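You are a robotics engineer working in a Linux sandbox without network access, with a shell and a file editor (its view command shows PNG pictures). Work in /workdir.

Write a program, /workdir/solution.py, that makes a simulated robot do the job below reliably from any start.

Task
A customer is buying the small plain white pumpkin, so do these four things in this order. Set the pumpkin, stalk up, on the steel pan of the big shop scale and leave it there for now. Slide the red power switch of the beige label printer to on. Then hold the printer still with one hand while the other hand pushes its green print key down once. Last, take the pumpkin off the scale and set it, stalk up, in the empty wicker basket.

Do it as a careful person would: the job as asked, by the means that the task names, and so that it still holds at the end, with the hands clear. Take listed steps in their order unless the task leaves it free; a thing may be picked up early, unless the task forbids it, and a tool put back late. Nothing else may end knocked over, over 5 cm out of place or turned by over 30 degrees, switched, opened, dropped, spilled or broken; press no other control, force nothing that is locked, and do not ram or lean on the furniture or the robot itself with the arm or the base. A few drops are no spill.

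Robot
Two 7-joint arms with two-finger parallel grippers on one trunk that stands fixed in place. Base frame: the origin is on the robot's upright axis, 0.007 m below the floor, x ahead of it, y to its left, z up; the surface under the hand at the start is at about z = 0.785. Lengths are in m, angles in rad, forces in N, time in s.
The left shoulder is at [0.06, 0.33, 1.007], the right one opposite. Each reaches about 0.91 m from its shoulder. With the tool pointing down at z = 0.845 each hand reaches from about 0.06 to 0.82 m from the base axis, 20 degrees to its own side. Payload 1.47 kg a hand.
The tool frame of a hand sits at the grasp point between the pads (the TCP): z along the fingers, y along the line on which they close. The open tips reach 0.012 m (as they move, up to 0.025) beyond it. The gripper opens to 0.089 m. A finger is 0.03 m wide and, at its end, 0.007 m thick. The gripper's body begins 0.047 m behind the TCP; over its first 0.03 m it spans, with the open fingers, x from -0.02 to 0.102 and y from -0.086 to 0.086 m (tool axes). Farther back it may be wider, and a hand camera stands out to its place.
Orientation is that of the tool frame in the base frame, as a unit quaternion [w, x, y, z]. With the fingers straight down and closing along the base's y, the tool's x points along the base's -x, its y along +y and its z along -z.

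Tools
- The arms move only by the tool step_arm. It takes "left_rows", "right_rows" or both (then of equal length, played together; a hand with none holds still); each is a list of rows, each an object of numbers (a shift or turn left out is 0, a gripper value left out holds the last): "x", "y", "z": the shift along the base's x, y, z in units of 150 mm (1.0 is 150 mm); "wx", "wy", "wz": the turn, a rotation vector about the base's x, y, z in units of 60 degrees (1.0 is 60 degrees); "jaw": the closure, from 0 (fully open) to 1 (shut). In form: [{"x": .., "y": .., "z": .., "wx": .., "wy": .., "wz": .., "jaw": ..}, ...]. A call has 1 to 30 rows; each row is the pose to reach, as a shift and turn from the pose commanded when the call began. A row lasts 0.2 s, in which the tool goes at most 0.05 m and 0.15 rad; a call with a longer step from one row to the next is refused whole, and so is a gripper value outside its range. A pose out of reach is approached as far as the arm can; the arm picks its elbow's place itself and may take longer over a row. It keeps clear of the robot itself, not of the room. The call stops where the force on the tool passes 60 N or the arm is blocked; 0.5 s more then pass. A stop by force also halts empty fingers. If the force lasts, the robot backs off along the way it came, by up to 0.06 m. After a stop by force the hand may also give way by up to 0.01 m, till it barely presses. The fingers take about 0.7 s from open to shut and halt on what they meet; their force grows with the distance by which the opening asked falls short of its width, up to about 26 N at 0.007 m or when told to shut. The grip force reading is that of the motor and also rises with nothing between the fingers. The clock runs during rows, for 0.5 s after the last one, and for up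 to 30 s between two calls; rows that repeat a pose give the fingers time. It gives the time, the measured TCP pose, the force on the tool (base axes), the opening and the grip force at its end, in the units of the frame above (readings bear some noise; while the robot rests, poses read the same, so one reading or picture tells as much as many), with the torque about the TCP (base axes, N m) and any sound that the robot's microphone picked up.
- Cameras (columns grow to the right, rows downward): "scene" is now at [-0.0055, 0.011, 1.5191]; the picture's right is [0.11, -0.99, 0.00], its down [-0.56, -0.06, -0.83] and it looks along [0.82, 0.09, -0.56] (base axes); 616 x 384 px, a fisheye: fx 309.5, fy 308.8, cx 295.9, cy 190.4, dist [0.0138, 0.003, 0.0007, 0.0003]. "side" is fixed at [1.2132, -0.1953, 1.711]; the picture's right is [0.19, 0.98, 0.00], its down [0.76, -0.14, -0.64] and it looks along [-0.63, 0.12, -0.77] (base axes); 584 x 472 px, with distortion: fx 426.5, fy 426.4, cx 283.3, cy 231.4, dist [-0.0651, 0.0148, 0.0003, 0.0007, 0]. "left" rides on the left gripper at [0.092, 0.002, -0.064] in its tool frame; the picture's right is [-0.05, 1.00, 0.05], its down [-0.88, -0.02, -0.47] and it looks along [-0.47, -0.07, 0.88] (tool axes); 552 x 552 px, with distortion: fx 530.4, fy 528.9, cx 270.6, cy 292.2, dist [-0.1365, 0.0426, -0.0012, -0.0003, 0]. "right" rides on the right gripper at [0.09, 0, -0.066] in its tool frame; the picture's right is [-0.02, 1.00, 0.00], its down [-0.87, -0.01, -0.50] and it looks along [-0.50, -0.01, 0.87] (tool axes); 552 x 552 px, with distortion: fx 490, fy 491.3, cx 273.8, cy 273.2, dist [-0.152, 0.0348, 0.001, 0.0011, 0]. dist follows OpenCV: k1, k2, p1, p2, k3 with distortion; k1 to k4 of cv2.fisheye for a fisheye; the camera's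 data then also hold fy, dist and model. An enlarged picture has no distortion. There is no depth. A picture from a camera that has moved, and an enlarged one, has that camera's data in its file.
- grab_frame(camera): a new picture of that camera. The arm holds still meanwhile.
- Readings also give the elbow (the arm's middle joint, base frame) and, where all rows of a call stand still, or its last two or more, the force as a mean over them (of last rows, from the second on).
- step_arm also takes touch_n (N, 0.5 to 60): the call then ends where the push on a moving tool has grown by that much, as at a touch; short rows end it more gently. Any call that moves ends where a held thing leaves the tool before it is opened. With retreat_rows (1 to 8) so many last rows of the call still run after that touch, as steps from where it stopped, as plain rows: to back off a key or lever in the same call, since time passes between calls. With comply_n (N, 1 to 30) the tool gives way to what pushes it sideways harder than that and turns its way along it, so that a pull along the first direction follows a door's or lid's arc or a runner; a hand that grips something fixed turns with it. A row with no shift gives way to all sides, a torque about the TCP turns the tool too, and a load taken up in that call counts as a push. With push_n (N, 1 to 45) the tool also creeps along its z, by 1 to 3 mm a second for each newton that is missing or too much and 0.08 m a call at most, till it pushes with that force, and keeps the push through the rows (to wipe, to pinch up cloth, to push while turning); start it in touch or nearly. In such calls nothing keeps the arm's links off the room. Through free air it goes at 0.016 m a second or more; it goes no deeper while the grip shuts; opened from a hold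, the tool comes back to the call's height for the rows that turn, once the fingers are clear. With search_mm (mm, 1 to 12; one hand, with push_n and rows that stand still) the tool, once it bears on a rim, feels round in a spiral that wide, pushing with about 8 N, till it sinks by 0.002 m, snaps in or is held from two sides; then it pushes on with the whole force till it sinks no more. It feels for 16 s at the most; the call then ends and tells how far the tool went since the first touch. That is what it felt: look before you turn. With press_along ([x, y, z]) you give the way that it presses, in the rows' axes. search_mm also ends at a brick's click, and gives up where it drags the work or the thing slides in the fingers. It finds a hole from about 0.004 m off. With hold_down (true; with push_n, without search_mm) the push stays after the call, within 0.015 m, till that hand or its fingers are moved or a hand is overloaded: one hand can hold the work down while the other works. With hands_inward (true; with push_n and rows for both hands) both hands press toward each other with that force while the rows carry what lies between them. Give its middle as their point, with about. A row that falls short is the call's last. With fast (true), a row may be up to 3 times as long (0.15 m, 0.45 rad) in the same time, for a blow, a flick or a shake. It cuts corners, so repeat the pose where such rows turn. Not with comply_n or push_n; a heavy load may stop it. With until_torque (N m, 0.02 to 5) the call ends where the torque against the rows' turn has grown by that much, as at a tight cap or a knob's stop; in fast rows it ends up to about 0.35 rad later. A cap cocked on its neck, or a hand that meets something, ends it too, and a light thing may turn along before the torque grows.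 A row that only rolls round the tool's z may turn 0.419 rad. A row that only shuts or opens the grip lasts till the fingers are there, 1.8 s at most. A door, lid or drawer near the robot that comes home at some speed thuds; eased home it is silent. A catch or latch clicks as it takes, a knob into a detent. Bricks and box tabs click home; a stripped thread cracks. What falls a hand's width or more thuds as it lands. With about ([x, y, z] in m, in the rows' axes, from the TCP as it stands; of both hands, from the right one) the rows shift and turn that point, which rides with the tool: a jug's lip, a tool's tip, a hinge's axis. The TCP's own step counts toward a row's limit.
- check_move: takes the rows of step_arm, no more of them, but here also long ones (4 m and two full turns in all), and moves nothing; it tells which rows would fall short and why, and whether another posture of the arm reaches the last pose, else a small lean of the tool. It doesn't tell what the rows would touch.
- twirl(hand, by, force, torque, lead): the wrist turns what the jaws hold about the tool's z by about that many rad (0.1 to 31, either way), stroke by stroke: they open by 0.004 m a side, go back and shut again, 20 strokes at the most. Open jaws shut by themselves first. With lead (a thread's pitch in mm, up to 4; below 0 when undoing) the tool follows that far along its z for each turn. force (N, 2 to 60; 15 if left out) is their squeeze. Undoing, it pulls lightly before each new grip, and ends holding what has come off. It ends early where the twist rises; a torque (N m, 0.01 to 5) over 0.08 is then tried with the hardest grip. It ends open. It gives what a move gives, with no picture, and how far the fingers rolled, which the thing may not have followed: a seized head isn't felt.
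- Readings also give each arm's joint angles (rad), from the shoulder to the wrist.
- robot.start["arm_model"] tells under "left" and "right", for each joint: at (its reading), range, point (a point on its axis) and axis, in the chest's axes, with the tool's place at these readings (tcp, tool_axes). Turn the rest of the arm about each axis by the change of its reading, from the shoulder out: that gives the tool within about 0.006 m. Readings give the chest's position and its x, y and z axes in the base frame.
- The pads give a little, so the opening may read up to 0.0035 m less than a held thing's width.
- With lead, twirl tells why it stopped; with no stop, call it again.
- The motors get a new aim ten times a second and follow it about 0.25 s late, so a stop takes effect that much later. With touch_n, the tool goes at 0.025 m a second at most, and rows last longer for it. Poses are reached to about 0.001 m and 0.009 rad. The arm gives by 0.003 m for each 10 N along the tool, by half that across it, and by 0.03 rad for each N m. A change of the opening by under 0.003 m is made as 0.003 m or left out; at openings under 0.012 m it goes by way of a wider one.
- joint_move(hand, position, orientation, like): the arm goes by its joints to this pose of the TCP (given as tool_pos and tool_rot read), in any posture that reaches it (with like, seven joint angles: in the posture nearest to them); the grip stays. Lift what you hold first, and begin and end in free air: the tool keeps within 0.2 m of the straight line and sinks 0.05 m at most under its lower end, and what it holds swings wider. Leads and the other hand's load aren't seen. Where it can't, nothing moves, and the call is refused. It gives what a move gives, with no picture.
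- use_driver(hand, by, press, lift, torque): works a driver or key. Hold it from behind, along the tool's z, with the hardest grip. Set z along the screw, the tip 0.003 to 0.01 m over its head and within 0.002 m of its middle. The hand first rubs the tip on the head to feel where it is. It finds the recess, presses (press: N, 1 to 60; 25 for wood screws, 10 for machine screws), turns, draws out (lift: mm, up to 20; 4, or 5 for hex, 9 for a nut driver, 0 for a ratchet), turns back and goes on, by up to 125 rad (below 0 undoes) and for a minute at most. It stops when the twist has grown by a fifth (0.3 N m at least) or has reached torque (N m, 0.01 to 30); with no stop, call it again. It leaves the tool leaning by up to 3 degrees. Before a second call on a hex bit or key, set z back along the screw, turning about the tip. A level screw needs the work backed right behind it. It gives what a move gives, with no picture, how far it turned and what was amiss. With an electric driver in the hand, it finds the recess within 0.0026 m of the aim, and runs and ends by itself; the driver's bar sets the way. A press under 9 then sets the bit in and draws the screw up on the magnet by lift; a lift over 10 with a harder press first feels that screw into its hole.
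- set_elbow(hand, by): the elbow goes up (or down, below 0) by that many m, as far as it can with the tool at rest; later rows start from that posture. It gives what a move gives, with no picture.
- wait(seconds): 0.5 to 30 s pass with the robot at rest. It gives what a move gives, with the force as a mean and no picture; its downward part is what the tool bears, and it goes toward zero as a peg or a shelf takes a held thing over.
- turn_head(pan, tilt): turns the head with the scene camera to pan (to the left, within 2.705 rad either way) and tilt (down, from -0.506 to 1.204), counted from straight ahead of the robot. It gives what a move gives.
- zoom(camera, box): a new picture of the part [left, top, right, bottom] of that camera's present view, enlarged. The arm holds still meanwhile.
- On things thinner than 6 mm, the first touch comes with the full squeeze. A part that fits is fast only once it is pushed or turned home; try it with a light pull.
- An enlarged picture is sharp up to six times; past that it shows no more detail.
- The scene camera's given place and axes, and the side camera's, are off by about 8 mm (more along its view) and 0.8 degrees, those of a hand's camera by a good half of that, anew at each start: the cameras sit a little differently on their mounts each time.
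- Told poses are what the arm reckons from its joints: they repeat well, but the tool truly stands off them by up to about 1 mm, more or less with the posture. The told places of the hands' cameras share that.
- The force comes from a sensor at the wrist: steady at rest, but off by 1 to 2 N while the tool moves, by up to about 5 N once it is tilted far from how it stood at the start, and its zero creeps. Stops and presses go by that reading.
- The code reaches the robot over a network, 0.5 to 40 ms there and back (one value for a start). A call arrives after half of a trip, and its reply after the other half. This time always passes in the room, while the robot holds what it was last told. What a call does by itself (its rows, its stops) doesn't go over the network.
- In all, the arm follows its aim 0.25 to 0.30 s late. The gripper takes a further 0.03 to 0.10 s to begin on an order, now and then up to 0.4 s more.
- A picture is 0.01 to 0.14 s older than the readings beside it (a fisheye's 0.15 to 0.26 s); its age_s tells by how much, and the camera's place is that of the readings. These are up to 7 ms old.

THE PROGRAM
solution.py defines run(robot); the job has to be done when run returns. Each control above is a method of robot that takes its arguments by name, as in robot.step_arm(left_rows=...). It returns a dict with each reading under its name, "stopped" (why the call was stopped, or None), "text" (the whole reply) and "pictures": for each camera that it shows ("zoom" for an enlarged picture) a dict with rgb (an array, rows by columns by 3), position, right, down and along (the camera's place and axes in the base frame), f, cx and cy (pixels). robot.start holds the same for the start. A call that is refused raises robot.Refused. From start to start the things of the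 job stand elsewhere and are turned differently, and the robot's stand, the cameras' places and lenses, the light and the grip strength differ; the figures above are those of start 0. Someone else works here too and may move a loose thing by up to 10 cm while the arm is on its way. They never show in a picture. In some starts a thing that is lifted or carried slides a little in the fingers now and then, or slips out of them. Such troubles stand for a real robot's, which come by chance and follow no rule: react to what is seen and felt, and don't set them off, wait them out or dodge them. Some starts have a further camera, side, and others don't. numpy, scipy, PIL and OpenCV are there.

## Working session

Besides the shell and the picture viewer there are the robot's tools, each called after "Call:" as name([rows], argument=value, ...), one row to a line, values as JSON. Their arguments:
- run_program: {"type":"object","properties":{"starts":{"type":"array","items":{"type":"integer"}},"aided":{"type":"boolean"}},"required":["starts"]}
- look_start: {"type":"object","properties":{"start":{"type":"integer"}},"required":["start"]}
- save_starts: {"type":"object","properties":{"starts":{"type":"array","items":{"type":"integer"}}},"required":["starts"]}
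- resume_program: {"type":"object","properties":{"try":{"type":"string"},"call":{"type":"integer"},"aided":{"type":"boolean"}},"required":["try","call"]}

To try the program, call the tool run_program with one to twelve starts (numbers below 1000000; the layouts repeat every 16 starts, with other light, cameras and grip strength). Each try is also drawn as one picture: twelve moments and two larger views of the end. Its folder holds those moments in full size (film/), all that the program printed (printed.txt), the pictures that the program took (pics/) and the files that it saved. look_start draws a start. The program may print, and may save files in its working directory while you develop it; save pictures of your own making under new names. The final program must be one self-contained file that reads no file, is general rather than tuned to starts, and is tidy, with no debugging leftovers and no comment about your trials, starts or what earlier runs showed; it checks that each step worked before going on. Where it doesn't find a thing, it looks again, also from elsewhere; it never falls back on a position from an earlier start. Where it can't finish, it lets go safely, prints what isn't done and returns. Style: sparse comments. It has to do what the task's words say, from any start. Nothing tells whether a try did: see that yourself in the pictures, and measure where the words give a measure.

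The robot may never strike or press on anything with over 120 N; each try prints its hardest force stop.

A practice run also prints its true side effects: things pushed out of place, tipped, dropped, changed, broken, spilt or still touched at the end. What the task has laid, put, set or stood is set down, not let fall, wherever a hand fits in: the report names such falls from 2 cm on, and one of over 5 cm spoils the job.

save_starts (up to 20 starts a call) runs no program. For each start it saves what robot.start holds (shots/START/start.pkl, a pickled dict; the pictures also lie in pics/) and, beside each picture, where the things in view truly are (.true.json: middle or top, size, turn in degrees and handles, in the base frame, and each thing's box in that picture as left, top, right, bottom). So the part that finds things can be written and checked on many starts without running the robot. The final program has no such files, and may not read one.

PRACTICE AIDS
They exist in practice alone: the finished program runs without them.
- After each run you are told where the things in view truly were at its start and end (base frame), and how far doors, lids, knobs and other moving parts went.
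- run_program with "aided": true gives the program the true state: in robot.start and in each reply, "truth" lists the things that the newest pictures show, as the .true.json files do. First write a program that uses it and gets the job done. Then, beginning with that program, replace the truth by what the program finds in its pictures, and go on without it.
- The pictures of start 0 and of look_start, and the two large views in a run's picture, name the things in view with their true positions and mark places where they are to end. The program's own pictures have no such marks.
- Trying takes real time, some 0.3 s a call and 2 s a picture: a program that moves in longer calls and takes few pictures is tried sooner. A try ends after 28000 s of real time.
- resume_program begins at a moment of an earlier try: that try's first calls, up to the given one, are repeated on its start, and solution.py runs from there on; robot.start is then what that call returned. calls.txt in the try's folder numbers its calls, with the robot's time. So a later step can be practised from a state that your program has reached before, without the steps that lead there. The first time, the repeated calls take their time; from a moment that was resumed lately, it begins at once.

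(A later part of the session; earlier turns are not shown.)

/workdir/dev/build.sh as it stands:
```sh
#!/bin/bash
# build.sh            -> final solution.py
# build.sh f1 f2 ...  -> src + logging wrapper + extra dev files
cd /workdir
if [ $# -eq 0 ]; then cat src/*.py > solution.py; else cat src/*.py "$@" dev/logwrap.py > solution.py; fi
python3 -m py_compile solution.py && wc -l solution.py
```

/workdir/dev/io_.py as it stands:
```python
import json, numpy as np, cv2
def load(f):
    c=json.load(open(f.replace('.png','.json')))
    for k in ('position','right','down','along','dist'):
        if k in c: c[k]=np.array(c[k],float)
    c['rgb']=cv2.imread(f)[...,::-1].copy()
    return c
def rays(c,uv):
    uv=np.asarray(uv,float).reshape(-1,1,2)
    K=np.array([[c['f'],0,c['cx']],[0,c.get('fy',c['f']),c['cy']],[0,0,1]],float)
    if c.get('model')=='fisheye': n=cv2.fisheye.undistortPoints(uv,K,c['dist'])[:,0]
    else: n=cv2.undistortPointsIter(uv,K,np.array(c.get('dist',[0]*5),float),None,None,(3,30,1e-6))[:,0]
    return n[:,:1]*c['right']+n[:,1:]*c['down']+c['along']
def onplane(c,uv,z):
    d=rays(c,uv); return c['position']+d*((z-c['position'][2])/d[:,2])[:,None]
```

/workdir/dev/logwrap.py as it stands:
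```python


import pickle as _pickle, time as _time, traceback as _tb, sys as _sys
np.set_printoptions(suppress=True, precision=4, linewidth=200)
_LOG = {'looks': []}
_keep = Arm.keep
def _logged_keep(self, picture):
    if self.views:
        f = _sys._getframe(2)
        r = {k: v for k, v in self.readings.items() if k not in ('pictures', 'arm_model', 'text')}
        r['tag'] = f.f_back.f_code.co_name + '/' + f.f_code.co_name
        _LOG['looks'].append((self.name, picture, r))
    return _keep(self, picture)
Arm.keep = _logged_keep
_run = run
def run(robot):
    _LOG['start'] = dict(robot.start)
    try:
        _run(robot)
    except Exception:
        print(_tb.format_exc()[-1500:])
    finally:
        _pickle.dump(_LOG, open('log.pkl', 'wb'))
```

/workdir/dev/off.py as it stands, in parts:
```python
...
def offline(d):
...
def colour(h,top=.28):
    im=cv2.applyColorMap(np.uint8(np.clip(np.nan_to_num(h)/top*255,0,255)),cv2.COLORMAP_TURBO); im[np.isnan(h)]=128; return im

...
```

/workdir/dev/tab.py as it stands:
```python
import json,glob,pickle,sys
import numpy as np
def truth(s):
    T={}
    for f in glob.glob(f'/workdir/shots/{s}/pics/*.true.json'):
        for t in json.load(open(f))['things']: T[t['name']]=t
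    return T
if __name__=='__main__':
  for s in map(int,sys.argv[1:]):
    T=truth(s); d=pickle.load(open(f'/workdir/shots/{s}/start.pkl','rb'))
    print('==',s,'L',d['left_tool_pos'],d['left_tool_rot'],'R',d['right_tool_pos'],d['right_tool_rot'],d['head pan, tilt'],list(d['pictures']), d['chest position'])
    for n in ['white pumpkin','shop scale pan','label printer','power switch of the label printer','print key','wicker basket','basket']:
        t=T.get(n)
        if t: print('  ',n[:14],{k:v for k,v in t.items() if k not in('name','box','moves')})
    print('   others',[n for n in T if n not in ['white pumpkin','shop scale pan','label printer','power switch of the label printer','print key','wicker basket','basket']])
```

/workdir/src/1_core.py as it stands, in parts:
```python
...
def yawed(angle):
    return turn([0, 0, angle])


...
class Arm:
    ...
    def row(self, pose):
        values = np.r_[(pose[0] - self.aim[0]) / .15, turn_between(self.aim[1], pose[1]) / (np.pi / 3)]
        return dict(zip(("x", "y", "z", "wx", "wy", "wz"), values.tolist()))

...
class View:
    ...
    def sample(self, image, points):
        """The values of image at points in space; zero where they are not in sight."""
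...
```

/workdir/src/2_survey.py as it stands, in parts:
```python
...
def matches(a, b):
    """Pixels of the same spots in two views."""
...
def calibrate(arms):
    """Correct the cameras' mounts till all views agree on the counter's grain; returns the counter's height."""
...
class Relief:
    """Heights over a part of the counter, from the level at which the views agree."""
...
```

Call:
run_program(starts=[16,17,20,21,23,24,25,26,27,28,29,31], aided=true)

```text
start 16: the program ran to its end; ended at 61 s after 51 calls; force stops 0; side effects: none; picture: runs/009_start16/film.png
truly, at the start (base frame, m): white pumpkin middle [0.413, -0.329, 0.818], turned -29.0 degrees; shop scale pan top [0.831, -0.178, 0.893], turned -90.0 degrees; power switch of the label printer middle [0.428, -0.141, 0.872], slid to 0.0 (shut 0.0, open 0.016); label printer middle [0.38, -0.098, 0.824], turned 93.0 degrees; print key middle [0.423, -0.065, 0.871], slid to -0.0 (shut 0.0, open 0.004); basket top [0.335, 0.287, 0.794], turned 90.0 degrees; lid of the label printer middle [0.326, -0.101, 0.867], turned to -0.0 degrees (shut 0.0, open 105.0)
truly, at the end (base frame, m): white pumpkin middle [0.413, -0.329, 0.818], turned -29.0 degrees; shop scale pan top [0.831, -0.178, 0.893], turned -90.0 degrees; power switch of the label printer middle [0.428, -0.141, 0.872], slid to 0.0 (shut 0.0, open 0.016); label printer middle [0.38, -0.098, 0.824], turned 93.0 degrees; print key middle [0.423, -0.065, 0.871], slid to -0.0 (shut 0.0, open 0.004); basket top [0.335, 0.287, 0.794], turned 90.0 degrees; lid of the label printer middle [0.326, -0.101, 0.867], turned to -0.0 degrees (shut 0.0, open 105.0); order card middle [0.548, -0.047, 0.786], turned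 -101.0 degrees; shop scale tare button middle [0.664, -0.24, 0.851], slid to -0.0 (shut 0.0, open 0.002); ink pad middle [0.574, 0.108, 0.793], turned -132.0 degrees; lid of the ink pad middle [0.629, 0.059, 0.787], turned to 180.0 degrees (shut 0.0, open 180.0)
truly, parts that move: power switch of the label printer slides from 0 (shut) to 16 (open) mm: 0 at the start, 0 to 0 on the way, 0 at the end; print key slides from 0 (shut) to 4 (open) mm: -0 at the start, -0 to -0 on the way, -0 at the end; lid of the label printer turns from 0 (shut) to 105 (open) degrees: -0 at the start, -0 to -0 on the way, -0 at the end; shop scale tare button slides from 0 (shut) to 2 (open) mm: -0 at the start, -0 to -0 on the way, -0 at the end; lid of the ink pad turns from 0 (shut) to 180 (open) degrees: 180 at the start, 180 to 180 on the way, 180 at the end

start 17: the program ran to its end; ended at 62 s after 51 calls; force stops 0; side effects: none; picture: runs/009_start17/film.png
truly, at the start (base frame, m): white pumpkin middle [0.515, -0.358, 0.741], turned -121.0 degrees; shop scale pan top [0.84, -0.03, 0.81], turned -84.0 degrees; power switch of the label printer middle [0.432, 0.083, 0.791], slid to -0.0 (shut 0.0, open 0.015); label printer middle [0.375, 0.1, 0.747], turned 119.0 degrees; print key middle [0.398, 0.145, 0.79], slid to -0.0 (shut 0.0, open 0.004); basket top [0.334, 0.401, 0.719], turned -84.0 degrees; lid of the label printer middle [0.332, 0.076, 0.787], turned to -0.0 degrees (shut 0.0, open 105.0); wicker basket middle [0.334, 0.401, 0.768], turned -84.0 degrees; shop scale tare button middle [0.693, -0.102, 0.772], slid to -0.0 (shut 0.0, open 0.002); order card middle [0.571, 0.065, 0.712], turned -95.0 degrees
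truly, at the end (base frame, m): white pumpkin middle [0.515, -0.358, 0.741], turned -121.0 degrees; shop scale pan top [0.84, -0.03, 0.81], turned -84.0 degrees; power switch of the label printer middle [0.432, 0.083, 0.791], slid to -0.0 (shut 0.0, open 0.015); label printer middle [0.375, 0.1, 0.747], turned 119.0 degrees; print key middle [0.398, 0.145, 0.79], slid to -0.0 (shut 0.0, open 0.004); basket top [0.334, 0.401, 0.719], turned -84.0 degrees; lid of the label printer middle [0.332, 0.076, 0.787], turned to -0.0 degrees (shut 0.0, open 105.0); order card middle [0.571, 0.065, 0.712], turned -95.0 degrees; ink pad middle [0.572, 0.242, 0.718], turned -79.0 degrees; rubber stamp middle [0.51, 0.363, 0.748], turned -56.0 degrees; lid of the ink pad middle [0.639, 0.255, 0.713], turned to 180.0 degrees (shut 0.0, open 180.0); wicker basket middle [0.334, 0.401, 0.768], turned -84.0 degrees; shop scale tare button middle [0.693, -0.102, 0.772], slid to -0.0 (shut 0.0, open 0.002)
truly, parts that move: power switch of the label printer slides from 0 (shut) to 15 (open) mm: -0 at the start, -0 to -0 on the way, -0 at the end; print key slides from 0 (shut) to 4 (open) mm: -0 at the start, -0 to -0 on the way, -0 at the end; lid of the label printer turns from 0 (shut) to 105 (open) degrees: -0 at the start, -0 to -0 on the way, -0 at the end; shop scale tare button slides from 0 (shut) to 2 (open) mm: -0 at the start, -0 to -0 on the way, -0 at the end; lid of the ink pad turns from 0 (shut) to 180 (open) degrees: 180 at the start, 180 to 180 on the way, 180 at the end

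start 20: the program ran to its end; ended at 61 s after 51 calls; force stops 0; side effects: none; picture: runs/009_start20/film.png
truly, at the start (base frame, m): white pumpkin middle [0.439, -0.295, 0.741], turned -26.0 degrees; shop scale pan top [0.795, -0.1, 0.809], turned -94.0 degrees; power switch of the label printer middle [0.332, 0.096, 0.79], slid to 0.0 (shut 0.0, open 0.015); label printer middle [0.375, 0.057, 0.746], turned -87.0 degrees; print key middle [0.335, 0.027, 0.789], slid to -0.0 (shut 0.0, open 0.004); basket top [0.396, 0.387, 0.719], turned -94.0 degrees; lid of the label printer middle [0.423, 0.059, 0.786], turned to -0.0 degrees (shut 0.0, open 105.0); flask cup middle [0.685, 0.256, 0.926], turned -140.0 degrees; wicker basket middle [0.396, 0.387, 0.767], turned -94.0 degrees; shop scale tare button middle [0.64, -0.145, 0.771], slid to -0.0 (shut 0.0, open 0.002); ink pad middle [0.561, 0.156, 0.718], turned -102.0 degrees; rubber stamp middle [0.567, 0.281, 0.748], turned -13.0 degrees; vacuum flask middle [0.685, 0.256, 0.829], turned -140.0 degrees
truly, at the end (base frame, m): white pumpkin middle [0.439, -0.295, 0.741], turned -26.0 degrees; shop scale pan top [0.795, -0.1, 0.809], turned -94.0 degrees; power switch of the label printer middle [0.332, 0.096, 0.79], slid to 0.0 (shut 0.0, open 0.015); label printer middle [0.375, 0.057, 0.746], turned -87.0 degrees; print key middle [0.335, 0.027, 0.789], slid to -0.0 (shut 0.0, open 0.004); basket top [0.396, 0.387, 0.719], turned -94.0 degrees; lid of the label printer middle [0.423, 0.059, 0.786], turned to -0.0 degrees (shut 0.0, open 105.0); order card middle [0.549, 0.037, 0.712], turned -105.0 degrees; ink pad middle [0.561, 0.156, 0.718], turned -102.0 degrees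; shop scale tare button middle [0.64, -0.145, 0.771], slid to -0.0 (shut 0.0, open 0.002); lid of the ink pad middle [0.627, 0.141, 0.713], turned to 180.0 degrees (shut 0.0, open 180.0); wicker basket middle [0.396, 0.387, 0.767], turned -94.0 degrees; rubber stamp middle [0.567, 0.281, 0.748], turned -13.0 degrees; flask cup middle [0.685, 0.256, 0.926], turned -140.0 degrees
truly, parts that move: power switch of the label printer slides from 0 (shut) to 15 (open) mm: 0 at the start, 0 to 0 on the way, 0 at the end; print key slides from 0 (shut) to 4 (open) mm: -0 at the start, -0 to -0 on the way, -0 at the end; lid of the label printer turns from 0 (shut) to 105 (open) degrees: -0 at the start, -0 to -0 on the way, -0 at the end; shop scale tare button slides from 0 (shut) to 2 (open) mm: -0 at the start, -0 to -0 on the way, -0 at the end; lid of the ink pad turns from 0 (shut) to 180 (open) degrees: 180 at the start, 180 to 180 on the way, 180 at the end

start 21: the program ran to its end; ended at 60 s after 51 calls; force stops 0; side effects: none; picture: runs/009_start21/film.png
truly, at the start (base frame, m): white pumpkin middle [0.57, -0.172, 0.748], turned 150.0 degrees; shop scale pan top [0.845, -0.082, 0.817], turned -85.0 degrees; power switch of the label printer middle [0.403, -0.035, 0.798], slid to -0.0 (shut 0.0, open 0.015); label printer middle [0.351, -0.062, 0.754], turned 163.0 degrees; print key middle [0.336, -0.014, 0.797], slid to -0.0 (shut 0.0, open 0.004); basket top [0.338, 0.381, 0.727], turned -90.0 degrees; lid of the label printer middle [0.336, -0.109, 0.794], turned to -0.0 degrees (shut 0.0, open 105.0); ink pad middle [0.536, 0.152, 0.726], turned -85.0 degrees; rubber stamp middle [0.528, 0.29, 0.756], turned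 -61.0 degrees; lid of the ink pad middle [0.603, 0.159, 0.721], turned to 180.0 degrees (shut 0.0, open 180.0); wicker basket middle [0.338, 0.381, 0.775], turned -90.0 degrees; order card middle [0.577, 0.015, 0.719], turned -96.0 degrees; onion squash middle [0.592, -0.383, 0.78], turned 71.0 degrees; sponge middle [0.648, 0.349, 0.734]; shop scale tare button middle [0.697, -0.152, 0.779], slid to -0.0 (shut 0.0, open 0.002)
truly, at the end (base frame, m): white pumpkin middle [0.57, -0.172, 0.748], turned 150.0 degrees; shop scale pan top [0.845, -0.082, 0.817], turned -85.0 degrees; power switch of the label printer middle [0.403, -0.035, 0.798], slid to -0.0 (shut 0.0, open 0.015); label printer middle [0.351, -0.062, 0.754], turned 163.0 degrees; print key middle [0.336, -0.014, 0.797], slid to -0.0 (shut 0.0, open 0.004); basket top [0.338, 0.381, 0.727], turned -90.0 degrees; lid of the label printer middle [0.336, -0.109, 0.794], turned to -0.0 degrees (shut 0.0, open 105.0); order card middle [0.577, 0.015, 0.719], turned -96.0 degrees; ink pad middle [0.536, 0.152, 0.726], turned -85.0 degrees; shop scale tare button middle [0.697, -0.152, 0.779], slid to -0.0 (shut 0.0, open 0.002); lid of the ink pad middle [0.603, 0.159, 0.721], turned to 180.0 degrees (shut 0.0, open 180.0)
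truly, parts that move: power switch of the label printer slides from 0 (shut) to 15 (open) mm: -0 at the start, -0 to -0 on the way, -0 at the end; print key slides from 0 (shut) to 4 (open) mm: -0 at the start, -0 to -0 on the way, -0 at the end; lid of the label printer turns from 0 (shut) to 105 (open) degrees: -0 at the start, -0 to -0 on the way, -0 at the end; lid of the ink pad turns from 0 (shut) to 180 (open) degrees: 180 at the start, 180 to 180 on the way, 180 at the end; shop scale tare button slides from 0 (shut) to 2 (open) mm: -0 at the start, -0 to -0 on the way, -0 at the end

start 23: the program ran to its end; ended at 59 s after 51 calls; force stops 0; side effects: none; picture: runs/009_start23/film.png
truly, at the start (base frame, m): white pumpkin middle [0.395, -0.332, 0.812], turned -131.0 degrees; shop scale pan top [0.827, 0.018, 0.887], turned -90.0 degrees; power switch of the label printer middle [0.298, -0.034, 0.866], slid to 0.0 (shut 0.0, open 0.016); label printer middle [0.322, -0.094, 0.818], turned -113.0 degrees; print key middle [0.268, -0.104, 0.865], slid to -0.0 (shut 0.0, open 0.004); basket top [0.332, 0.392, 0.788], turned -87.0 degrees; lid of the label printer middle [0.371, -0.115, 0.861], turned to -0.0 degrees (shut 0.0, open 105.0); flask cup middle [0.515, -0.466, 1.017], turned 174.0 degrees; order card middle [0.545, 0.15, 0.78], turned -101.0 degrees; shop scale tare button middle [0.66, -0.044, 0.845], slid to -0.0 (shut 0.0, open 0.002); wicker basket middle [0.332, 0.392, 0.841], turned -87.0 degrees; vacuum flask middle [0.515, -0.466, 0.909], turned 174.0 degrees; ink pad middle [0.579, 0.289, 0.787], turned -49.0 degrees; lid middle [0.287, -0.527, 0.888], turned -80.0 degrees
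truly, at the end (base frame, m): white pumpkin middle [0.395, -0.332, 0.812], turned -131.0 degrees; shop scale pan top [0.827, 0.018, 0.887], turned -90.0 degrees; power switch of the label printer middle [0.298, -0.034, 0.866], slid to 0.0 (shut 0.0, open 0.016); label printer middle [0.322, -0.094, 0.818], turned -113.0 degrees; print key middle [0.268, -0.104, 0.865], slid to -0.0 (shut 0.0, open 0.004); basket top [0.332, 0.392, 0.788], turned -87.0 degrees; lid of the label printer middle [0.371, -0.115, 0.861], turned to -0.0 degrees (shut 0.0, open 105.0); shop scale tare button middle [0.66, -0.044, 0.845], slid to -0.0 (shut 0.0, open 0.002)
truly, parts that move: power switch of the label printer slides from 0 (shut) to 16 (open) mm: 0 at the start, 0 to 0 on the way, 0 at the end; print key slides from 0 (shut) to 4 (open) mm: -0 at the start, -0 to -0 on the way, -0 at the end; lid of the label printer turns from 0 (shut) to 105 (open) degrees: -0 at the start, -0 to -0 on the way, -0 at the end; shop scale tare button slides from 0 (shut) to 2 (open) mm: -0 at the start, -0 to -0 on the way, -0 at the end

start 24: the program ran to its end; ended at 60 s after 51 calls; force stops 0; side effects: none; picture: runs/009_start24/film.png
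truly, at the start (base frame, m): white pumpkin middle [0.325, -0.16, 0.755], turned -4.0 degrees; shop scale pan top [0.825, -0.07, 0.825], turned -84.0 degrees; power switch of the label printer middle [0.363, -0.007, 0.805], slid to 0.0 (shut 0.0, open 0.015); label printer middle [0.319, 0.035, 0.761], turned 91.0 degrees; print key middle [0.361, 0.065, 0.804], slid to -0.0 (shut 0.0, open 0.004); basket top [0.329, 0.312, 0.733], turned 96.0 degrees; wicker basket middle [0.329, 0.312, 0.782], turned 96.0 degrees; rubber stamp middle [0.521, 0.267, 0.762], turned -26.0 degrees; lid of the label printer middle [0.269, 0.034, 0.801], turned to -0.0 degrees (shut 0.0, open 105.0); ink pad middle [0.542, 0.162, 0.732], turned -86.0 degrees; sponge middle [0.546, 0.357, 0.741]; lid of the ink pad middle [0.611, 0.167, 0.727], turned to 180.0 degrees (shut 0.0, open 180.0); order card middle [0.552, 0.026, 0.725], turned -95.0 degrees
truly, at the end (base frame, m): white pumpkin middle [0.325, -0.16, 0.755], turned -4.0 degrees; shop scale pan top [0.825, -0.07, 0.825], turned -84.0 degrees; power switch of the label printer middle [0.363, -0.007, 0.805], slid to 0.0 (shut 0.0, open 0.015); label printer middle [0.319, 0.035, 0.761], turned 91.0 degrees; print key middle [0.361, 0.065, 0.804], slid to -0.0 (shut 0.0, open 0.004); basket top [0.329, 0.312, 0.733], turned 96.0 degrees; lid of the label printer middle [0.269, 0.034, 0.801], turned to -0.0 degrees (shut 0.0, open 105.0); order card middle [0.552, 0.026, 0.725], turned -95.0 degrees; ink pad middle [0.542, 0.162, 0.732], turned -86.0 degrees; wicker basket middle [0.329, 0.312, 0.782], turned 96.0 degrees; rubber stamp middle [0.521, 0.267, 0.762], turned -26.0 degrees; lid of the ink pad middle [0.611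, 0.167, 0.727], turned to 180.0 degrees (shut 0.0, open 180.0); shop scale tare button middle [0.676, -0.143, 0.786], slid to -0.0 (shut 0.0, open 0.002)
truly, parts that move: power switch of the label printer slides from 0 (shut) to 15 (open) mm: 0 at the start, 0 to 0 on the way, 0 at the end; print key slides from 0 (shut) to 4 (open) mm: -0 at the start, -0 to -0 on the way, -0 at the end; lid of the label printer turns from 0 (shut) to 105 (open) degrees: -0 at the start, -0 to -0 on the way, -0 at the end; lid of the ink pad turns from 0 (shut) to 180 (open) degrees: 180 at the start, 180 to 180 on the way, 180 at the end; shop scale tare button slides from 0 (shut) to 2 (open) mm: -0 at the start, -0 to -0 on the way, -0 at the end

start 25: the program ran to its end; ended at 58 s after 51 calls; force stops 0; side effects: none; picture: runs/009_start25/film.png
truly, at the start (base frame, m): white pumpkin middle [0.409, -0.144, 0.84], turned -167.0 degrees; shop scale pan top [0.834, -0.017, 0.918], turned -93.0 degrees; power switch of the label printer middle [0.269, 0.068, 0.896], slid to 0.0 (shut 0.0, open 0.017); label printer middle [0.284, 0.133, 0.846], turned 32.0 degrees; print key middle [0.336, 0.11, 0.895], slid to -0.0 (shut 0.0, open 0.004); basket top [0.37, 0.529, 0.815], turned -93.0 degrees; lid of the label printer middle [0.255, 0.18, 0.891], turned to -0.0 degrees (shut 0.0, open 105.0); shop scale tare button middle [0.658, -0.071, 0.875], slid to -0.0 (shut 0.0, open 0.002); order card middle [0.551, 0.135, 0.807], turned -104.0 degrees; wicker basket middle [0.37, 0.529, 0.87], turned -93.0 degrees; rubber stamp middle [0.544, 0.42, 0.848], turned -61.0 degrees
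truly, at the end (base frame, m): white pumpkin middle [0.409, -0.144, 0.84], turned -167.0 degrees; shop scale pan top [0.834, -0.017, 0.918], turned -93.0 degrees; power switch of the label printer middle [0.269, 0.068, 0.896], slid to 0.0 (shut 0.0, open 0.017); label printer middle [0.284, 0.133, 0.846], turned 32.0 degrees; print key middle [0.336, 0.11, 0.895], slid to -0.0 (shut 0.0, open 0.004); basket top [0.37, 0.529, 0.815], turned -93.0 degrees; lid of the label printer middle [0.255, 0.18, 0.891], turned to -0.0 degrees (shut 0.0, open 105.0); order card middle [0.551, 0.135, 0.807], turned -104.0 degrees; shop scale tare button middle [0.658, -0.071, 0.875], slid to -0.0 (shut 0.0, open 0.002)
truly, parts that move: power switch of the label printer slides from 0 (shut) to 17 (open) mm: 0 at the start, 0 to 0 on the way, 0 at the end; print key slides from 0 (shut) to 4 (open) mm: -0 at the start, -0 to -0 on the way, -0 at the end; lid of the label printer turns from 0 (shut) to 105 (open) degrees: -0 at the start, -0 to -0 on the way, -0 at the end; shop scale tare button slides from 0 (shut) to 2 (open) mm: -0 at the start, -0 to -0 on the way, -0 at the end

start 26: the program ran to its end; ended at 58 s after 51 calls; force stops 0; side effects: none; picture: runs/009_start26/film.png
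truly, at the start (base frame, m): white pumpkin middle [0.485, -0.306, 0.728], turned -55.0 degrees; shop scale pan top [0.831, -0.132, 0.796], turned -86.0 degrees; power switch of the label printer middle [0.359, -0.1, 0.777], slid to 0.0 (shut 0.0, open 0.015); label printer middle [0.41, -0.129, 0.733], turned -75.0 degrees; print key middle [0.377, -0.167, 0.776], slid to -0.0 (shut 0.0, open 0.004); basket top [0.369, 0.297, 0.706], turned -86.0 degrees; lid of the label printer middle [0.457, -0.117, 0.773], turned to -0.0 degrees (shut 0.0, open 105.0); ink pad middle [0.562, 0.097, 0.705], turned -119.0 degrees; order card middle [0.568, -0.029, 0.699], turned -97.0 degrees; lid of the ink pad middle [0.621, 0.065, 0.7], turned to 180.0 degrees (shut 0.0, open 180.0); rubber stamp middle [0.53, 0.267, 0.735], turned -71.0 degrees; wicker basket middle [0.369, 0.297, 0.754], turned -86.0 degrees; full label roll middle [0.7, 0.112, 0.727], turned -62.0 degrees; sponge middle [0.627, 0.261, 0.714]; shop scale tare button middle [0.683, -0.198, 0.758], slid to -0.0 (shut 0.0, open 0.002); funnel middle [0.51, -0.533, 0.757], turned -34.0 degrees
truly, at the end (base frame, m): white pumpkin middle [0.485, -0.306, 0.728], turned -55.0 degrees; shop scale pan top [0.831, -0.132, 0.796], turned -86.0 degrees; power switch of the label printer middle [0.359, -0.1, 0.777], slid to 0.0 (shut 0.0, open 0.015); label printer middle [0.41, -0.129, 0.733], turned -75.0 degrees; print key middle [0.377, -0.167, 0.776], slid to -0.0 (shut 0.0, open 0.004); basket top [0.369, 0.297, 0.706], turned -86.0 degrees; lid of the label printer middle [0.457, -0.117, 0.773], turned to -0.0 degrees (shut 0.0, open 105.0); order card middle [0.568, -0.029, 0.699], turned -97.0 degrees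; shop scale tare button middle [0.683, -0.198, 0.758], slid to -0.0 (shut 0.0, open 0.002); ink pad middle [0.562, 0.097, 0.705], turned -119.0 degrees; lid of the ink pad middle [0.621, 0.065, 0.7], turned to 180.0 degrees (shut 0.0, open 180.0)
truly, parts that move: power switch of the label printer slides from 0 (shut) to 15 (open) mm: 0 at the start, 0 to 0 on the way, 0 at the end; print key slides from 0 (shut) to 4 (open) mm: -0 at the start, -0 to -0 on the way, -0 at the end; lid of the label printer turns from 0 (shut) to 105 (open) degrees: -0 at the start, -0 to -0 on the way, -0 at the end; lid of the ink pad turns from 0 (shut) to 180 (open) degrees: 180 at the start, 180 to 180 on the way, 180 at the end; shop scale tare button slides from 0 (shut) to 2 (open) mm: -0 at the start, -0 to -0 on the way, -0 at the end

start 27: the program ran to its end; ended at 62 s after 51 calls; force stops 0; side effects: none; picture: runs/009_start27/film.png
truly, at the start (base frame, m): white pumpkin middle [0.317, -0.251, 0.776], turned 125.0 degrees; shop scale pan top [0.825, -0.246, 0.848], turned -97.0 degrees; power switch of the label printer middle [0.363, 0.05, 0.828], slid to -0.0 (shut 0.0, open 0.016); label printer middle [0.412, 0.012, 0.782], turned -82.0 degrees; print key middle [0.373, -0.023, 0.827], slid to -0.0 (shut 0.0, open 0.004); basket top [0.434, 0.288, 0.753], turned -97.0 degrees; lid of the label printer middle [0.462, 0.02, 0.823], turned to -0.0 degrees (shut 0.0, open 105.0); wicker basket middle [0.434, 0.288, 0.804], turned -97.0 degrees; rubber stamp middle [0.587, 0.176, 0.784], turned -65.0 degrees
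truly, at the end (base frame, m): white pumpkin middle [0.317, -0.251, 0.776], turned 125.0 degrees; shop scale pan top [0.825, -0.246, 0.848], turned -97.0 degrees; power switch of the label printer middle [0.363, 0.05, 0.828], slid to -0.0 (shut 0.0, open 0.016); label printer middle [0.412, 0.012, 0.782], turned -82.0 degrees; print key middle [0.373, -0.023, 0.827], slid to -0.0 (shut 0.0, open 0.004); basket top [0.434, 0.288, 0.753], turned -97.0 degrees; lid of the label printer middle [0.462, 0.02, 0.823], turned to -0.0 degrees (shut 0.0, open 105.0); order card middle [0.574, -0.088, 0.746], turned -108.0 degrees; wicker basket middle [0.434, 0.288, 0.804], turned -97.0 degrees; rubber stamp middle [0.587, 0.176, 0.784], turned -65.0 degrees; ink pad middle [0.633, 0.055, 0.752], turned -103.0 degrees; lid of the ink pad middle [0.702, 0.039, 0.747], turned to 180.0 degrees (shut 0.0, open 180.0)
truly, parts that move: power switch of the label printer slides from 0 (shut) to 16 (open) mm: -0 at the start, -0 to -0 on the way, -0 at the end; print key slides from 0 (shut) to 4 (open) mm: -0 at the start, -0 to -0 on the way, -0 at the end; lid of the label printer turns from 0 (shut) to 105 (open) degrees: -0 at the start, -0 to -0 on the way, -0 at the end; shop scale tare button slides from 0 (shut) to 2 (open) mm: -0 at the start, -0 to -0 on the way, -0 at the end; lid of the ink pad turns from 0 (shut) to 180 (open) degrees: 180 at the start, 180 to 180 on the way, 180 at the end

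start 28: the program ran to its end; ended at 58 s after 51 calls; force stops 0; side effects: none; picture: runs/009_start28/film.png
truly, at the start (base frame, m): white pumpkin middle [0.497, -0.185, 0.74], turned -99.0 degrees; shop scale pan top [0.833, -0.112, 0.809], turned -84.0 degrees; power switch of the label printer middle [0.298, 0.005, 0.79], slid to 0.0 (shut 0.0, open 0.015); label printer middle [0.355, -0.01, 0.746], turned -60.0 degrees; print key middle [0.333, -0.056, 0.789], slid to -0.0 (shut 0.0, open 0.004); basket top [0.349, 0.305, 0.718], turned -84.0 degrees; lid of the label printer middle [0.398, 0.014, 0.785], turned to -0.0 degrees (shut 0.0, open 105.0); wicker basket middle [0.349, 0.305, 0.767], turned -84.0 degrees; rubber stamp middle [0.528, 0.212, 0.747], turned -19.0 degrees
truly, at the end (base frame, m): white pumpkin middle [0.497, -0.185, 0.74], turned -99.0 degrees; shop scale pan top [0.833, -0.112, 0.809], turned -84.0 degrees; power switch of the label printer middle [0.298, 0.005, 0.79], slid to 0.0 (shut 0.0, open 0.015); label printer middle [0.355, -0.01, 0.746], turned -60.0 degrees; print key middle [0.333, -0.056, 0.789], slid to -0.0 (shut 0.0, open 0.004); basket top [0.349, 0.305, 0.718], turned -84.0 degrees; lid of the label printer middle [0.398, 0.014, 0.785], turned to -0.0 degrees (shut 0.0, open 105.0); order card middle [0.563, -0.018, 0.711], turned -95.0 degrees; ink pad middle [0.588, 0.114, 0.717], turned -116.0 degrees; wicker basket middle [0.349, 0.305, 0.767], turned -84.0 degrees; rubber stamp middle [0.528, 0.212, 0.747], turned -19.0 degrees
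truly, parts that move: power switch of the label printer slides from 0 (shut) to 15 (open) mm: 0 at the start, 0 to 0 on the way, 0 at the end; print key slides from 0 (shut) to 4 (open) mm: -0 at the start, -0 to -0 on the way, -0 at the end; lid of the label printer turns from 0 (shut) to 105 (open) degrees: -0 at the start, -0 to -0 on the way, -0 at the end; shop scale tare button slides from 0 (shut) to 2 (open) mm: -0 at the start, -0 to -0 on the way, -0 at the end; lid of the ink pad turns from 0 (shut) to 180 (open) degrees: 180 at the start, 180 to 180 on the way, 180 at the end

start 29: the program ran to its end; ended at 60 s after 51 calls; force stops 0; side effects: none; picture: runs/009_start29/film.png
truly, at the start (base frame, m): white pumpkin middle [0.35, -0.344, 0.744], turned 169.0 degrees; shop scale pan top [0.81, -0.154, 0.813], turned -86.0 degrees; power switch of the label printer middle [0.369, -0.124, 0.794], slid to -0.0 (shut 0.0, open 0.015); label printer middle [0.317, -0.094, 0.75], turned 105.0 degrees; print key middle [0.35, -0.056, 0.793], slid to -0.0 (shut 0.0, open 0.004); basket top [0.347, 0.282, 0.722], turned -86.0 degrees; lid of the label printer middle [0.27, -0.107, 0.79], turned to -0.0 degrees (shut 0.0, open 105.0); wicker basket middle [0.347, 0.282, 0.771], turned -86.0 degrees; rubber stamp middle [0.511, 0.203, 0.751], turned -54.0 degrees; ink pad middle [0.584, 0.115, 0.722], turned -57.0 degrees; order card middle [0.545, -0.048, 0.715], turned -97.0 degrees; sponge middle [0.596, 0.251, 0.73]; lid of the ink pad middle [0.641, 0.152, 0.717], turned to 180.0 degrees (shut 0.0, open 180.0)
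truly, at the end (base frame, m): white pumpkin middle [0.35, -0.344, 0.744], turned 169.0 degrees; shop scale pan top [0.81, -0.154, 0.813], turned -86.0 degrees; power switch of the label printer middle [0.369, -0.124, 0.794], slid to -0.0 (shut 0.0, open 0.015); label printer middle [0.317, -0.094, 0.75], turned 105.0 degrees; print key middle [0.35, -0.056, 0.793], slid to -0.0 (shut 0.0, open 0.004); basket top [0.347, 0.282, 0.722], turned -86.0 degrees; lid of the label printer middle [0.27, -0.107, 0.79], turned to -0.0 degrees (shut 0.0, open 105.0); order card middle [0.545, -0.048, 0.715], turned -97.0 degrees; shop scale tare button middle [0.661, -0.219, 0.775], slid to -0.0 (shut 0.0, open 0.002); ink pad middle [0.584, 0.115, 0.722], turned -57.0 degrees; rubber stamp middle [0.511, 0.203, 0.751], turned -54.0 degrees
truly, parts that move: power switch of the label printer slides from 0 (shut) to 15 (open) mm: -0 at the start, -0 to -0 on the way, -0 at the end; print key slides from 0 (shut) to 4 (open) mm: -0 at the start, -0 to -0 on the way, -0 at the end; lid of the label printer turns from 0 (shut) to 105 (open) degrees: -0 at the start, -0 to -0 on the way, -0 at the end; lid of the ink pad turns from 0 (shut) to 180 (open) degrees: 180 at the start, 180 to 180 on the way, 180 at the end; shop scale tare button slides from 0 (shut) to 2 (open) mm: -0 at the start, -0 to -0 on the way, -0 at the end

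start 31: the program ran to its end; ended at 59 s after 51 calls; force stops 0; side effects: none; picture: runs/009_start31/film.png
truly, at the start (base frame, m): white pumpkin middle [0.349, -0.254, 0.824], turned 23.0 degrees; shop scale pan top [0.819, -0.215, 0.9], turned -92.0 degrees; power switch of the label printer middle [0.439, 0.026, 0.878], slid to 0.0 (shut 0.0, open 0.017); label printer middle [0.401, -0.027, 0.83], turned -171.0 degrees; print key middle [0.363, 0.014, 0.877], slid to -0.0 (shut 0.0, open 0.004); basket top [0.355, 0.313, 0.799], turned -92.0 degrees; lid of the label printer middle [0.409, -0.08, 0.874], turned to -0.0 degrees (shut 0.0, open 105.0); wicker basket middle [0.355, 0.313, 0.853], turned -92.0 degrees; order card middle [0.539, -0.071, 0.792], turned -103.0 degrees; shop scale tare button middle [0.648, -0.271, 0.858], slid to -0.0 (shut 0.0, open 0.002)
truly, at the end (base frame, m): white pumpkin middle [0.349, -0.254, 0.824], turned 23.0 degrees; shop scale pan top [0.819, -0.215, 0.9], turned -92.0 degrees; power switch of the label printer middle [0.439, 0.026, 0.878], slid to 0.0 (shut 0.0, open 0.017); label printer middle [0.401, -0.027, 0.83], turned -171.0 degrees; print key middle [0.363, 0.014, 0.877], slid to -0.0 (shut 0.0, open 0.004); basket top [0.355, 0.313, 0.799], turned -92.0 degrees; lid of the label printer middle [0.409, -0.08, 0.874], turned to -0.0 degrees (shut 0.0, open 105.0); order card middle [0.539, -0.071, 0.792], turned -103.0 degrees; rubber stamp middle [0.528, 0.209, 0.832], turned -60.0 degrees; ink pad middle [0.595, 0.122, 0.798], turned -142.0 degrees; lid of the ink pad middle [0.641, 0.063, 0.793], turned to 180.0 degrees (shut 0.0, open 180.0); wicker basket middle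 [0.355, 0.313, 0.853], turned -92.0 degrees; full label roll middle [0.718, 0.025, 0.822], turned -126.0 degrees; shop scale tare button middle [0.648, -0.271, 0.858], slid to -0.0 (shut 0.0, open 0.002)
truly, parts that move: power switch of the label printer slides from 0 (shut) to 17 (open) mm: 0 at the start, 0 to 0 on the way, 0 at the end; print key slides from 0 (shut) to 4 (open) mm: -0 at the start, -0 to -0 on the way, -0 at the end; lid of the label printer turns from 0 (shut) to 105 (open) degrees: -0 at the start, -0 to -0 on the way, -0 at the end; shop scale tare button slides from 0 (shut) to 2 (open) mm: -0 at the start, -0 to -0 on the way, -0 at the end; lid of the ink pad turns from 0 (shut) to 180 (open) degrees: 180 at the start, 180 to 180 on the way, 180 at the end
```

```bash
cd /workdir
cat >> dev/off.py <<'EOF'

SURVEYS=sorted(glob.glob('/workdir/runs/00[89]_start*'),key=lambda d:int(d.split('start')[-1])%16)
def cached(d):
    "arms (calibrated), truth, counter z, relief"
    arms,T=offline(d); f=d+'/cache.pkl'
    if not os.path.exists(f):
        keep=[a.views for a in arms]
        for a in arms: a.views=a.views[:7]
        z=calibrate(arms); R=Relief([v for a in arms for v in a.views[1:]],z,(.1,-.8),(1.04,.84)); matches.cache_clear()
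        D=dict(R.__dict__); D['agreement']=np.float16(D['agreement']); D.pop('views',None)
        pickle.dump((z,[a.mount for a in arms],D),open(f,'wb'))
        for a,k in zip(arms,keep): a.views=k
    z,M,D=pickle.load(open(f,'rb'))
    for a,m in zip(arms,M): a.mount[:]=m
    R=Relief.__new__(Relief); R.__dict__.update(D); R.agreement=np.float32(R.agreement); R.views=[v for a in arms for v in a.views[1:7]]
    return arms,T,z,R
EOF
cat > dev/t8.py <<'EOF'
from off import *
ims=[]
for d in SURVEYS:
    t=time.time(); arms,T,z,R=cached(d)
    print(d[-8:],'z err %.4f'%(z-T['label printer']['foot_top_z'][0]),'%.1fs'%(time.time()-t),abs(arms[0].mount).max(),abs(arms[1].mount).max())
    ims.append(colour(R.height)[::-1,::-1])
cv2.imwrite('/workdir/dev/m.png',np.vstack([np.hstack(ims[i:i+4]) for i in range(0,16,4)]))
EOF
cd dev && python3 t8.py; df -h /workdir | tail -1
```

```text
_start16 z err 0.0018 4.9s 0.010976732267785673 0.011571097681434297
_start17 z err 0.0001 5.1s 0.007177580275570442 0.0052475232036718325
8_start2 z err -0.0010 4.7s 0.005821631615401808 0.012109517592972506
_start19 z err -0.0016 4.5s 0.011559717949644024 0.00917665019829938
_start20 z err -0.0001 4.6s 0.007053715290351573 0.007328867287966638
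_start21 z err -0.0000 4.5s 0.005864226350353106 0.008260877763130737
8_start6 z err -0.0009 4.7s 0.009048177010382292 0.0037408167342617006
_start23 z err 0.0008 4.4s 0.006514794599583855 0.007749989881659599
_start24 z err 0.0010 4.6s 0.011196502279303105 0.007518018108126455
_start25 z err 0.0004 4.6s 0.0066964500528427645 0.0068004945881901336
_start26 z err -0.0019 4.5s 0.006234421068191424 0.004133203921855026
_start27 z err 0.0018 4.6s 0.00841708852103049 0.008455281279285434
_start28 z err 0.0013 5.0s 0.006130116965978437 0.007772039512503602
_start29 z err 0.0010 5.3s 0.009547718927573475 0.00869526376858363
_start14 z err -0.0002 5.0s 0.00858619258168161 0.0035914561949527274
_start31 z err 0.0027 4.7s 0.005975205708580394 0.006414058406012742
/dev/vda        252G  2.4G   79G   3% /
```

View /workdir/dev/m.png

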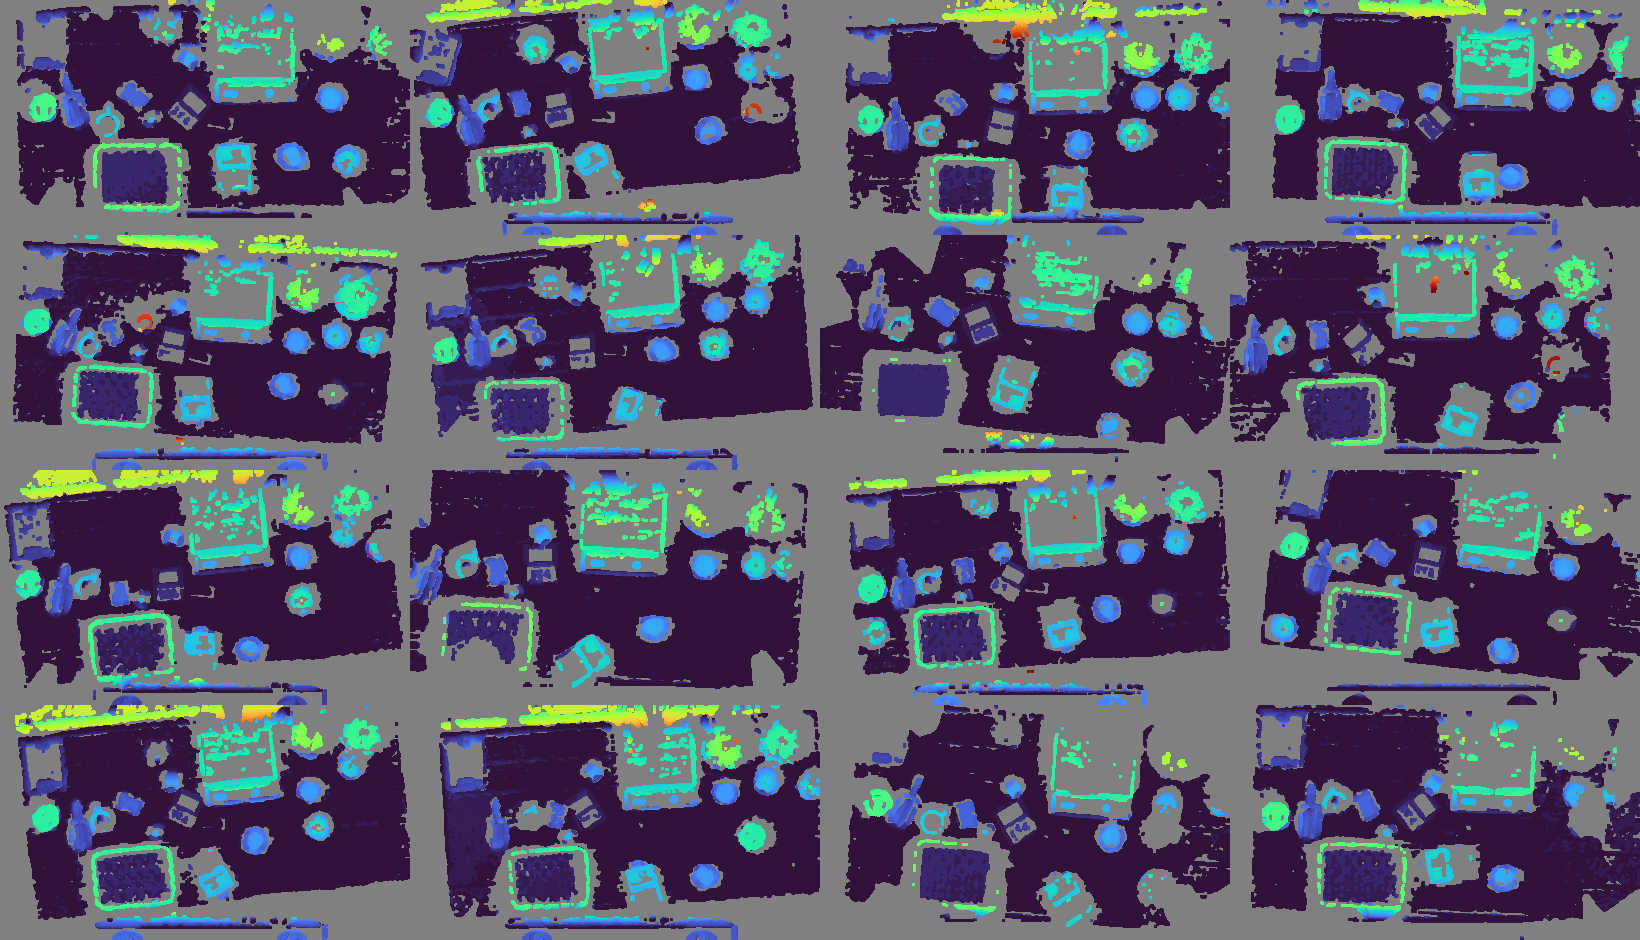

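```bash
cd /workdir/dev && cat > t9.py <<'EOF'
from off import *
acc=[];P=[]
for d in SURVEYS:
    arms,T,z,R=cached(d); s=T['shop scale pan']['size'][0]/.296
    t=T['label printer']; v=arms[0].views[8]
    g=np.mgrid[-.12:.12:.0005,-.08:.08:.0005]; row=[]
    for h in (.075,.0875):
        W=np.stack([g[0],g[1],0*g[0]+h],-1)*s@yawed(np.radians(t['yaw']-90)).T+[*t['centre'][:2],t['foot_top_z'][0]]
        row.append(v.sample(v.rgb,W))
    acc.append(row)
    t=T['white pumpkin']; v=arms[0].views[7]; g=np.mgrid[-.07:.07:.0007,-.07:.07:.0007]
    W=np.stack([g[0],g[1],0*g[0]+.04],-1)*s@yawed(np.radians(t['yaw']+165)).T+[*t['centre'][:2],z]
    P.append(v.sample(v.rgb,W))
A=np.mean(acc,0); 
def edges(p,o):
    g=np.linalg.norm(np.gradient(p,axis=0),axis=1); return ['%.4f(%d)'%(o+i*.0005,g[i]) for i in range(3,len(g)-3) if g[i]==g[i-3:i+4].max() and g[i]>4]
for k in (0,1):
    print(k,'u@v=-.025',edges(A[k][:,100:115].mean(1),-.12)); print(k,'u@v=0',edges(A[k][:,150:170].mean(1),-.12)); print(k,'u@key',edges(A[k][:,195:245].mean(1),-.12))
    print(k,'v@u=.015',edges(A[k][260:280].mean(0),-.08)); print(k,'v@key',edges(A[k][310:345].mean(0),-.08)); print(k,'v@lid',edges(A[k][80:160].mean(0),-.08)); print(k,'v@tab',edges(A[k][196:208].mean(0),-.08)); print(k,'v@tray',edges(A[k][400:420].mean(0),-.08))
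top=np.hstack([np.uint8(A[0]),np.uint8(A[1]),acc[0][0],acc[5][0],acc[10][0]])
cv2.imwrite('m.png',np.vstack([top,np.hstack(P[:8])[:,:1600],np.hstack(P[8:])[:,:1600]])[...,::-1])
EOF
python3 t9.py
```

```text
0 u@v=-.025 ['-0.1110(4)', '-0.1025(9)', '-0.1000(6)', '-0.0095(49)', '0.0700(37)', '0.0840(4)']
0 u@v=0 ['-0.1060(4)', '-0.1025(11)', '-0.0945(4)', '-0.0265(10)', '-0.0220(11)', '-0.0165(5)', '-0.0095(43)', '0.0700(37)', '0.0935(5)', '0.0960(7)']
0 u@key ['-0.1115(4)', '-0.1030(7)', '-0.1010(7)', '-0.0100(39)', '0.0300(12)', '0.0410(16)', '0.0470(14)', '0.0575(14)', '0.0700(31)']
0 v@u=.015 ['-0.0600(38)', '0.0600(35)']
0 v@key ['-0.0595(30)', '-0.0520(20)', '-0.0410(12)', '0.0140(14)', '0.0190(9)', '0.0265(4)', '0.0350(5)', '0.0390(8)', '0.0430(8)', '0.0485(17)', '0.0600(29)']
0 v@lid ['-0.0610(12)', '0.0615(9)']
0 v@tab ['-0.0610(8)', '0.0595(5)', '0.0615(7)']
0 v@tray ['-0.0205(7)', '0.0190(10)']
1 u@v=-.025 ['-0.1160(5)', '-0.1125(6)', '-0.1040(4)', '-0.0960(5)', '-0.0935(4)', '-0.0075(48)', '0.0690(41)', '0.0820(4)']
1 u@v=0 ['-0.1110(5)', '-0.1000(4)', '-0.0965(12)', '-0.0915(4)', '-0.0885(4)', '-0.0235(10)', '-0.0190(13)', '-0.0140(5)', '-0.0075(47)', '0.0690(40)', '0.0915(5)', '0.0935(8)']
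1 u@key ['-0.0965(7)', '-0.0075(42)', '0.0310(13)', '0.0410(18)', '0.0470(15)', '0.0570(15)', '0.0685(33)']
1 v@u=.015 ['-0.0575(41)', '0.0570(33)']
1 v@key ['-0.0575(32)', '-0.0505(21)', '-0.0395(12)', '0.0135(15)', '0.0180(9)', '0.0335(5)', '0.0370(7)', '0.0410(7)', '0.0455(17)', '0.0570(27)']
1 v@lid ['-0.0590(14)', '0.0590(10)']
1 v@tab ['-0.0590(8)', '-0.0175(4)', '-0.0145(4)', '0.0150(4)', '0.0175(6)', '0.0565(6)', '0.0590(7)']
1 v@tray ['-0.0200(6)', '0.0180(9)']
```

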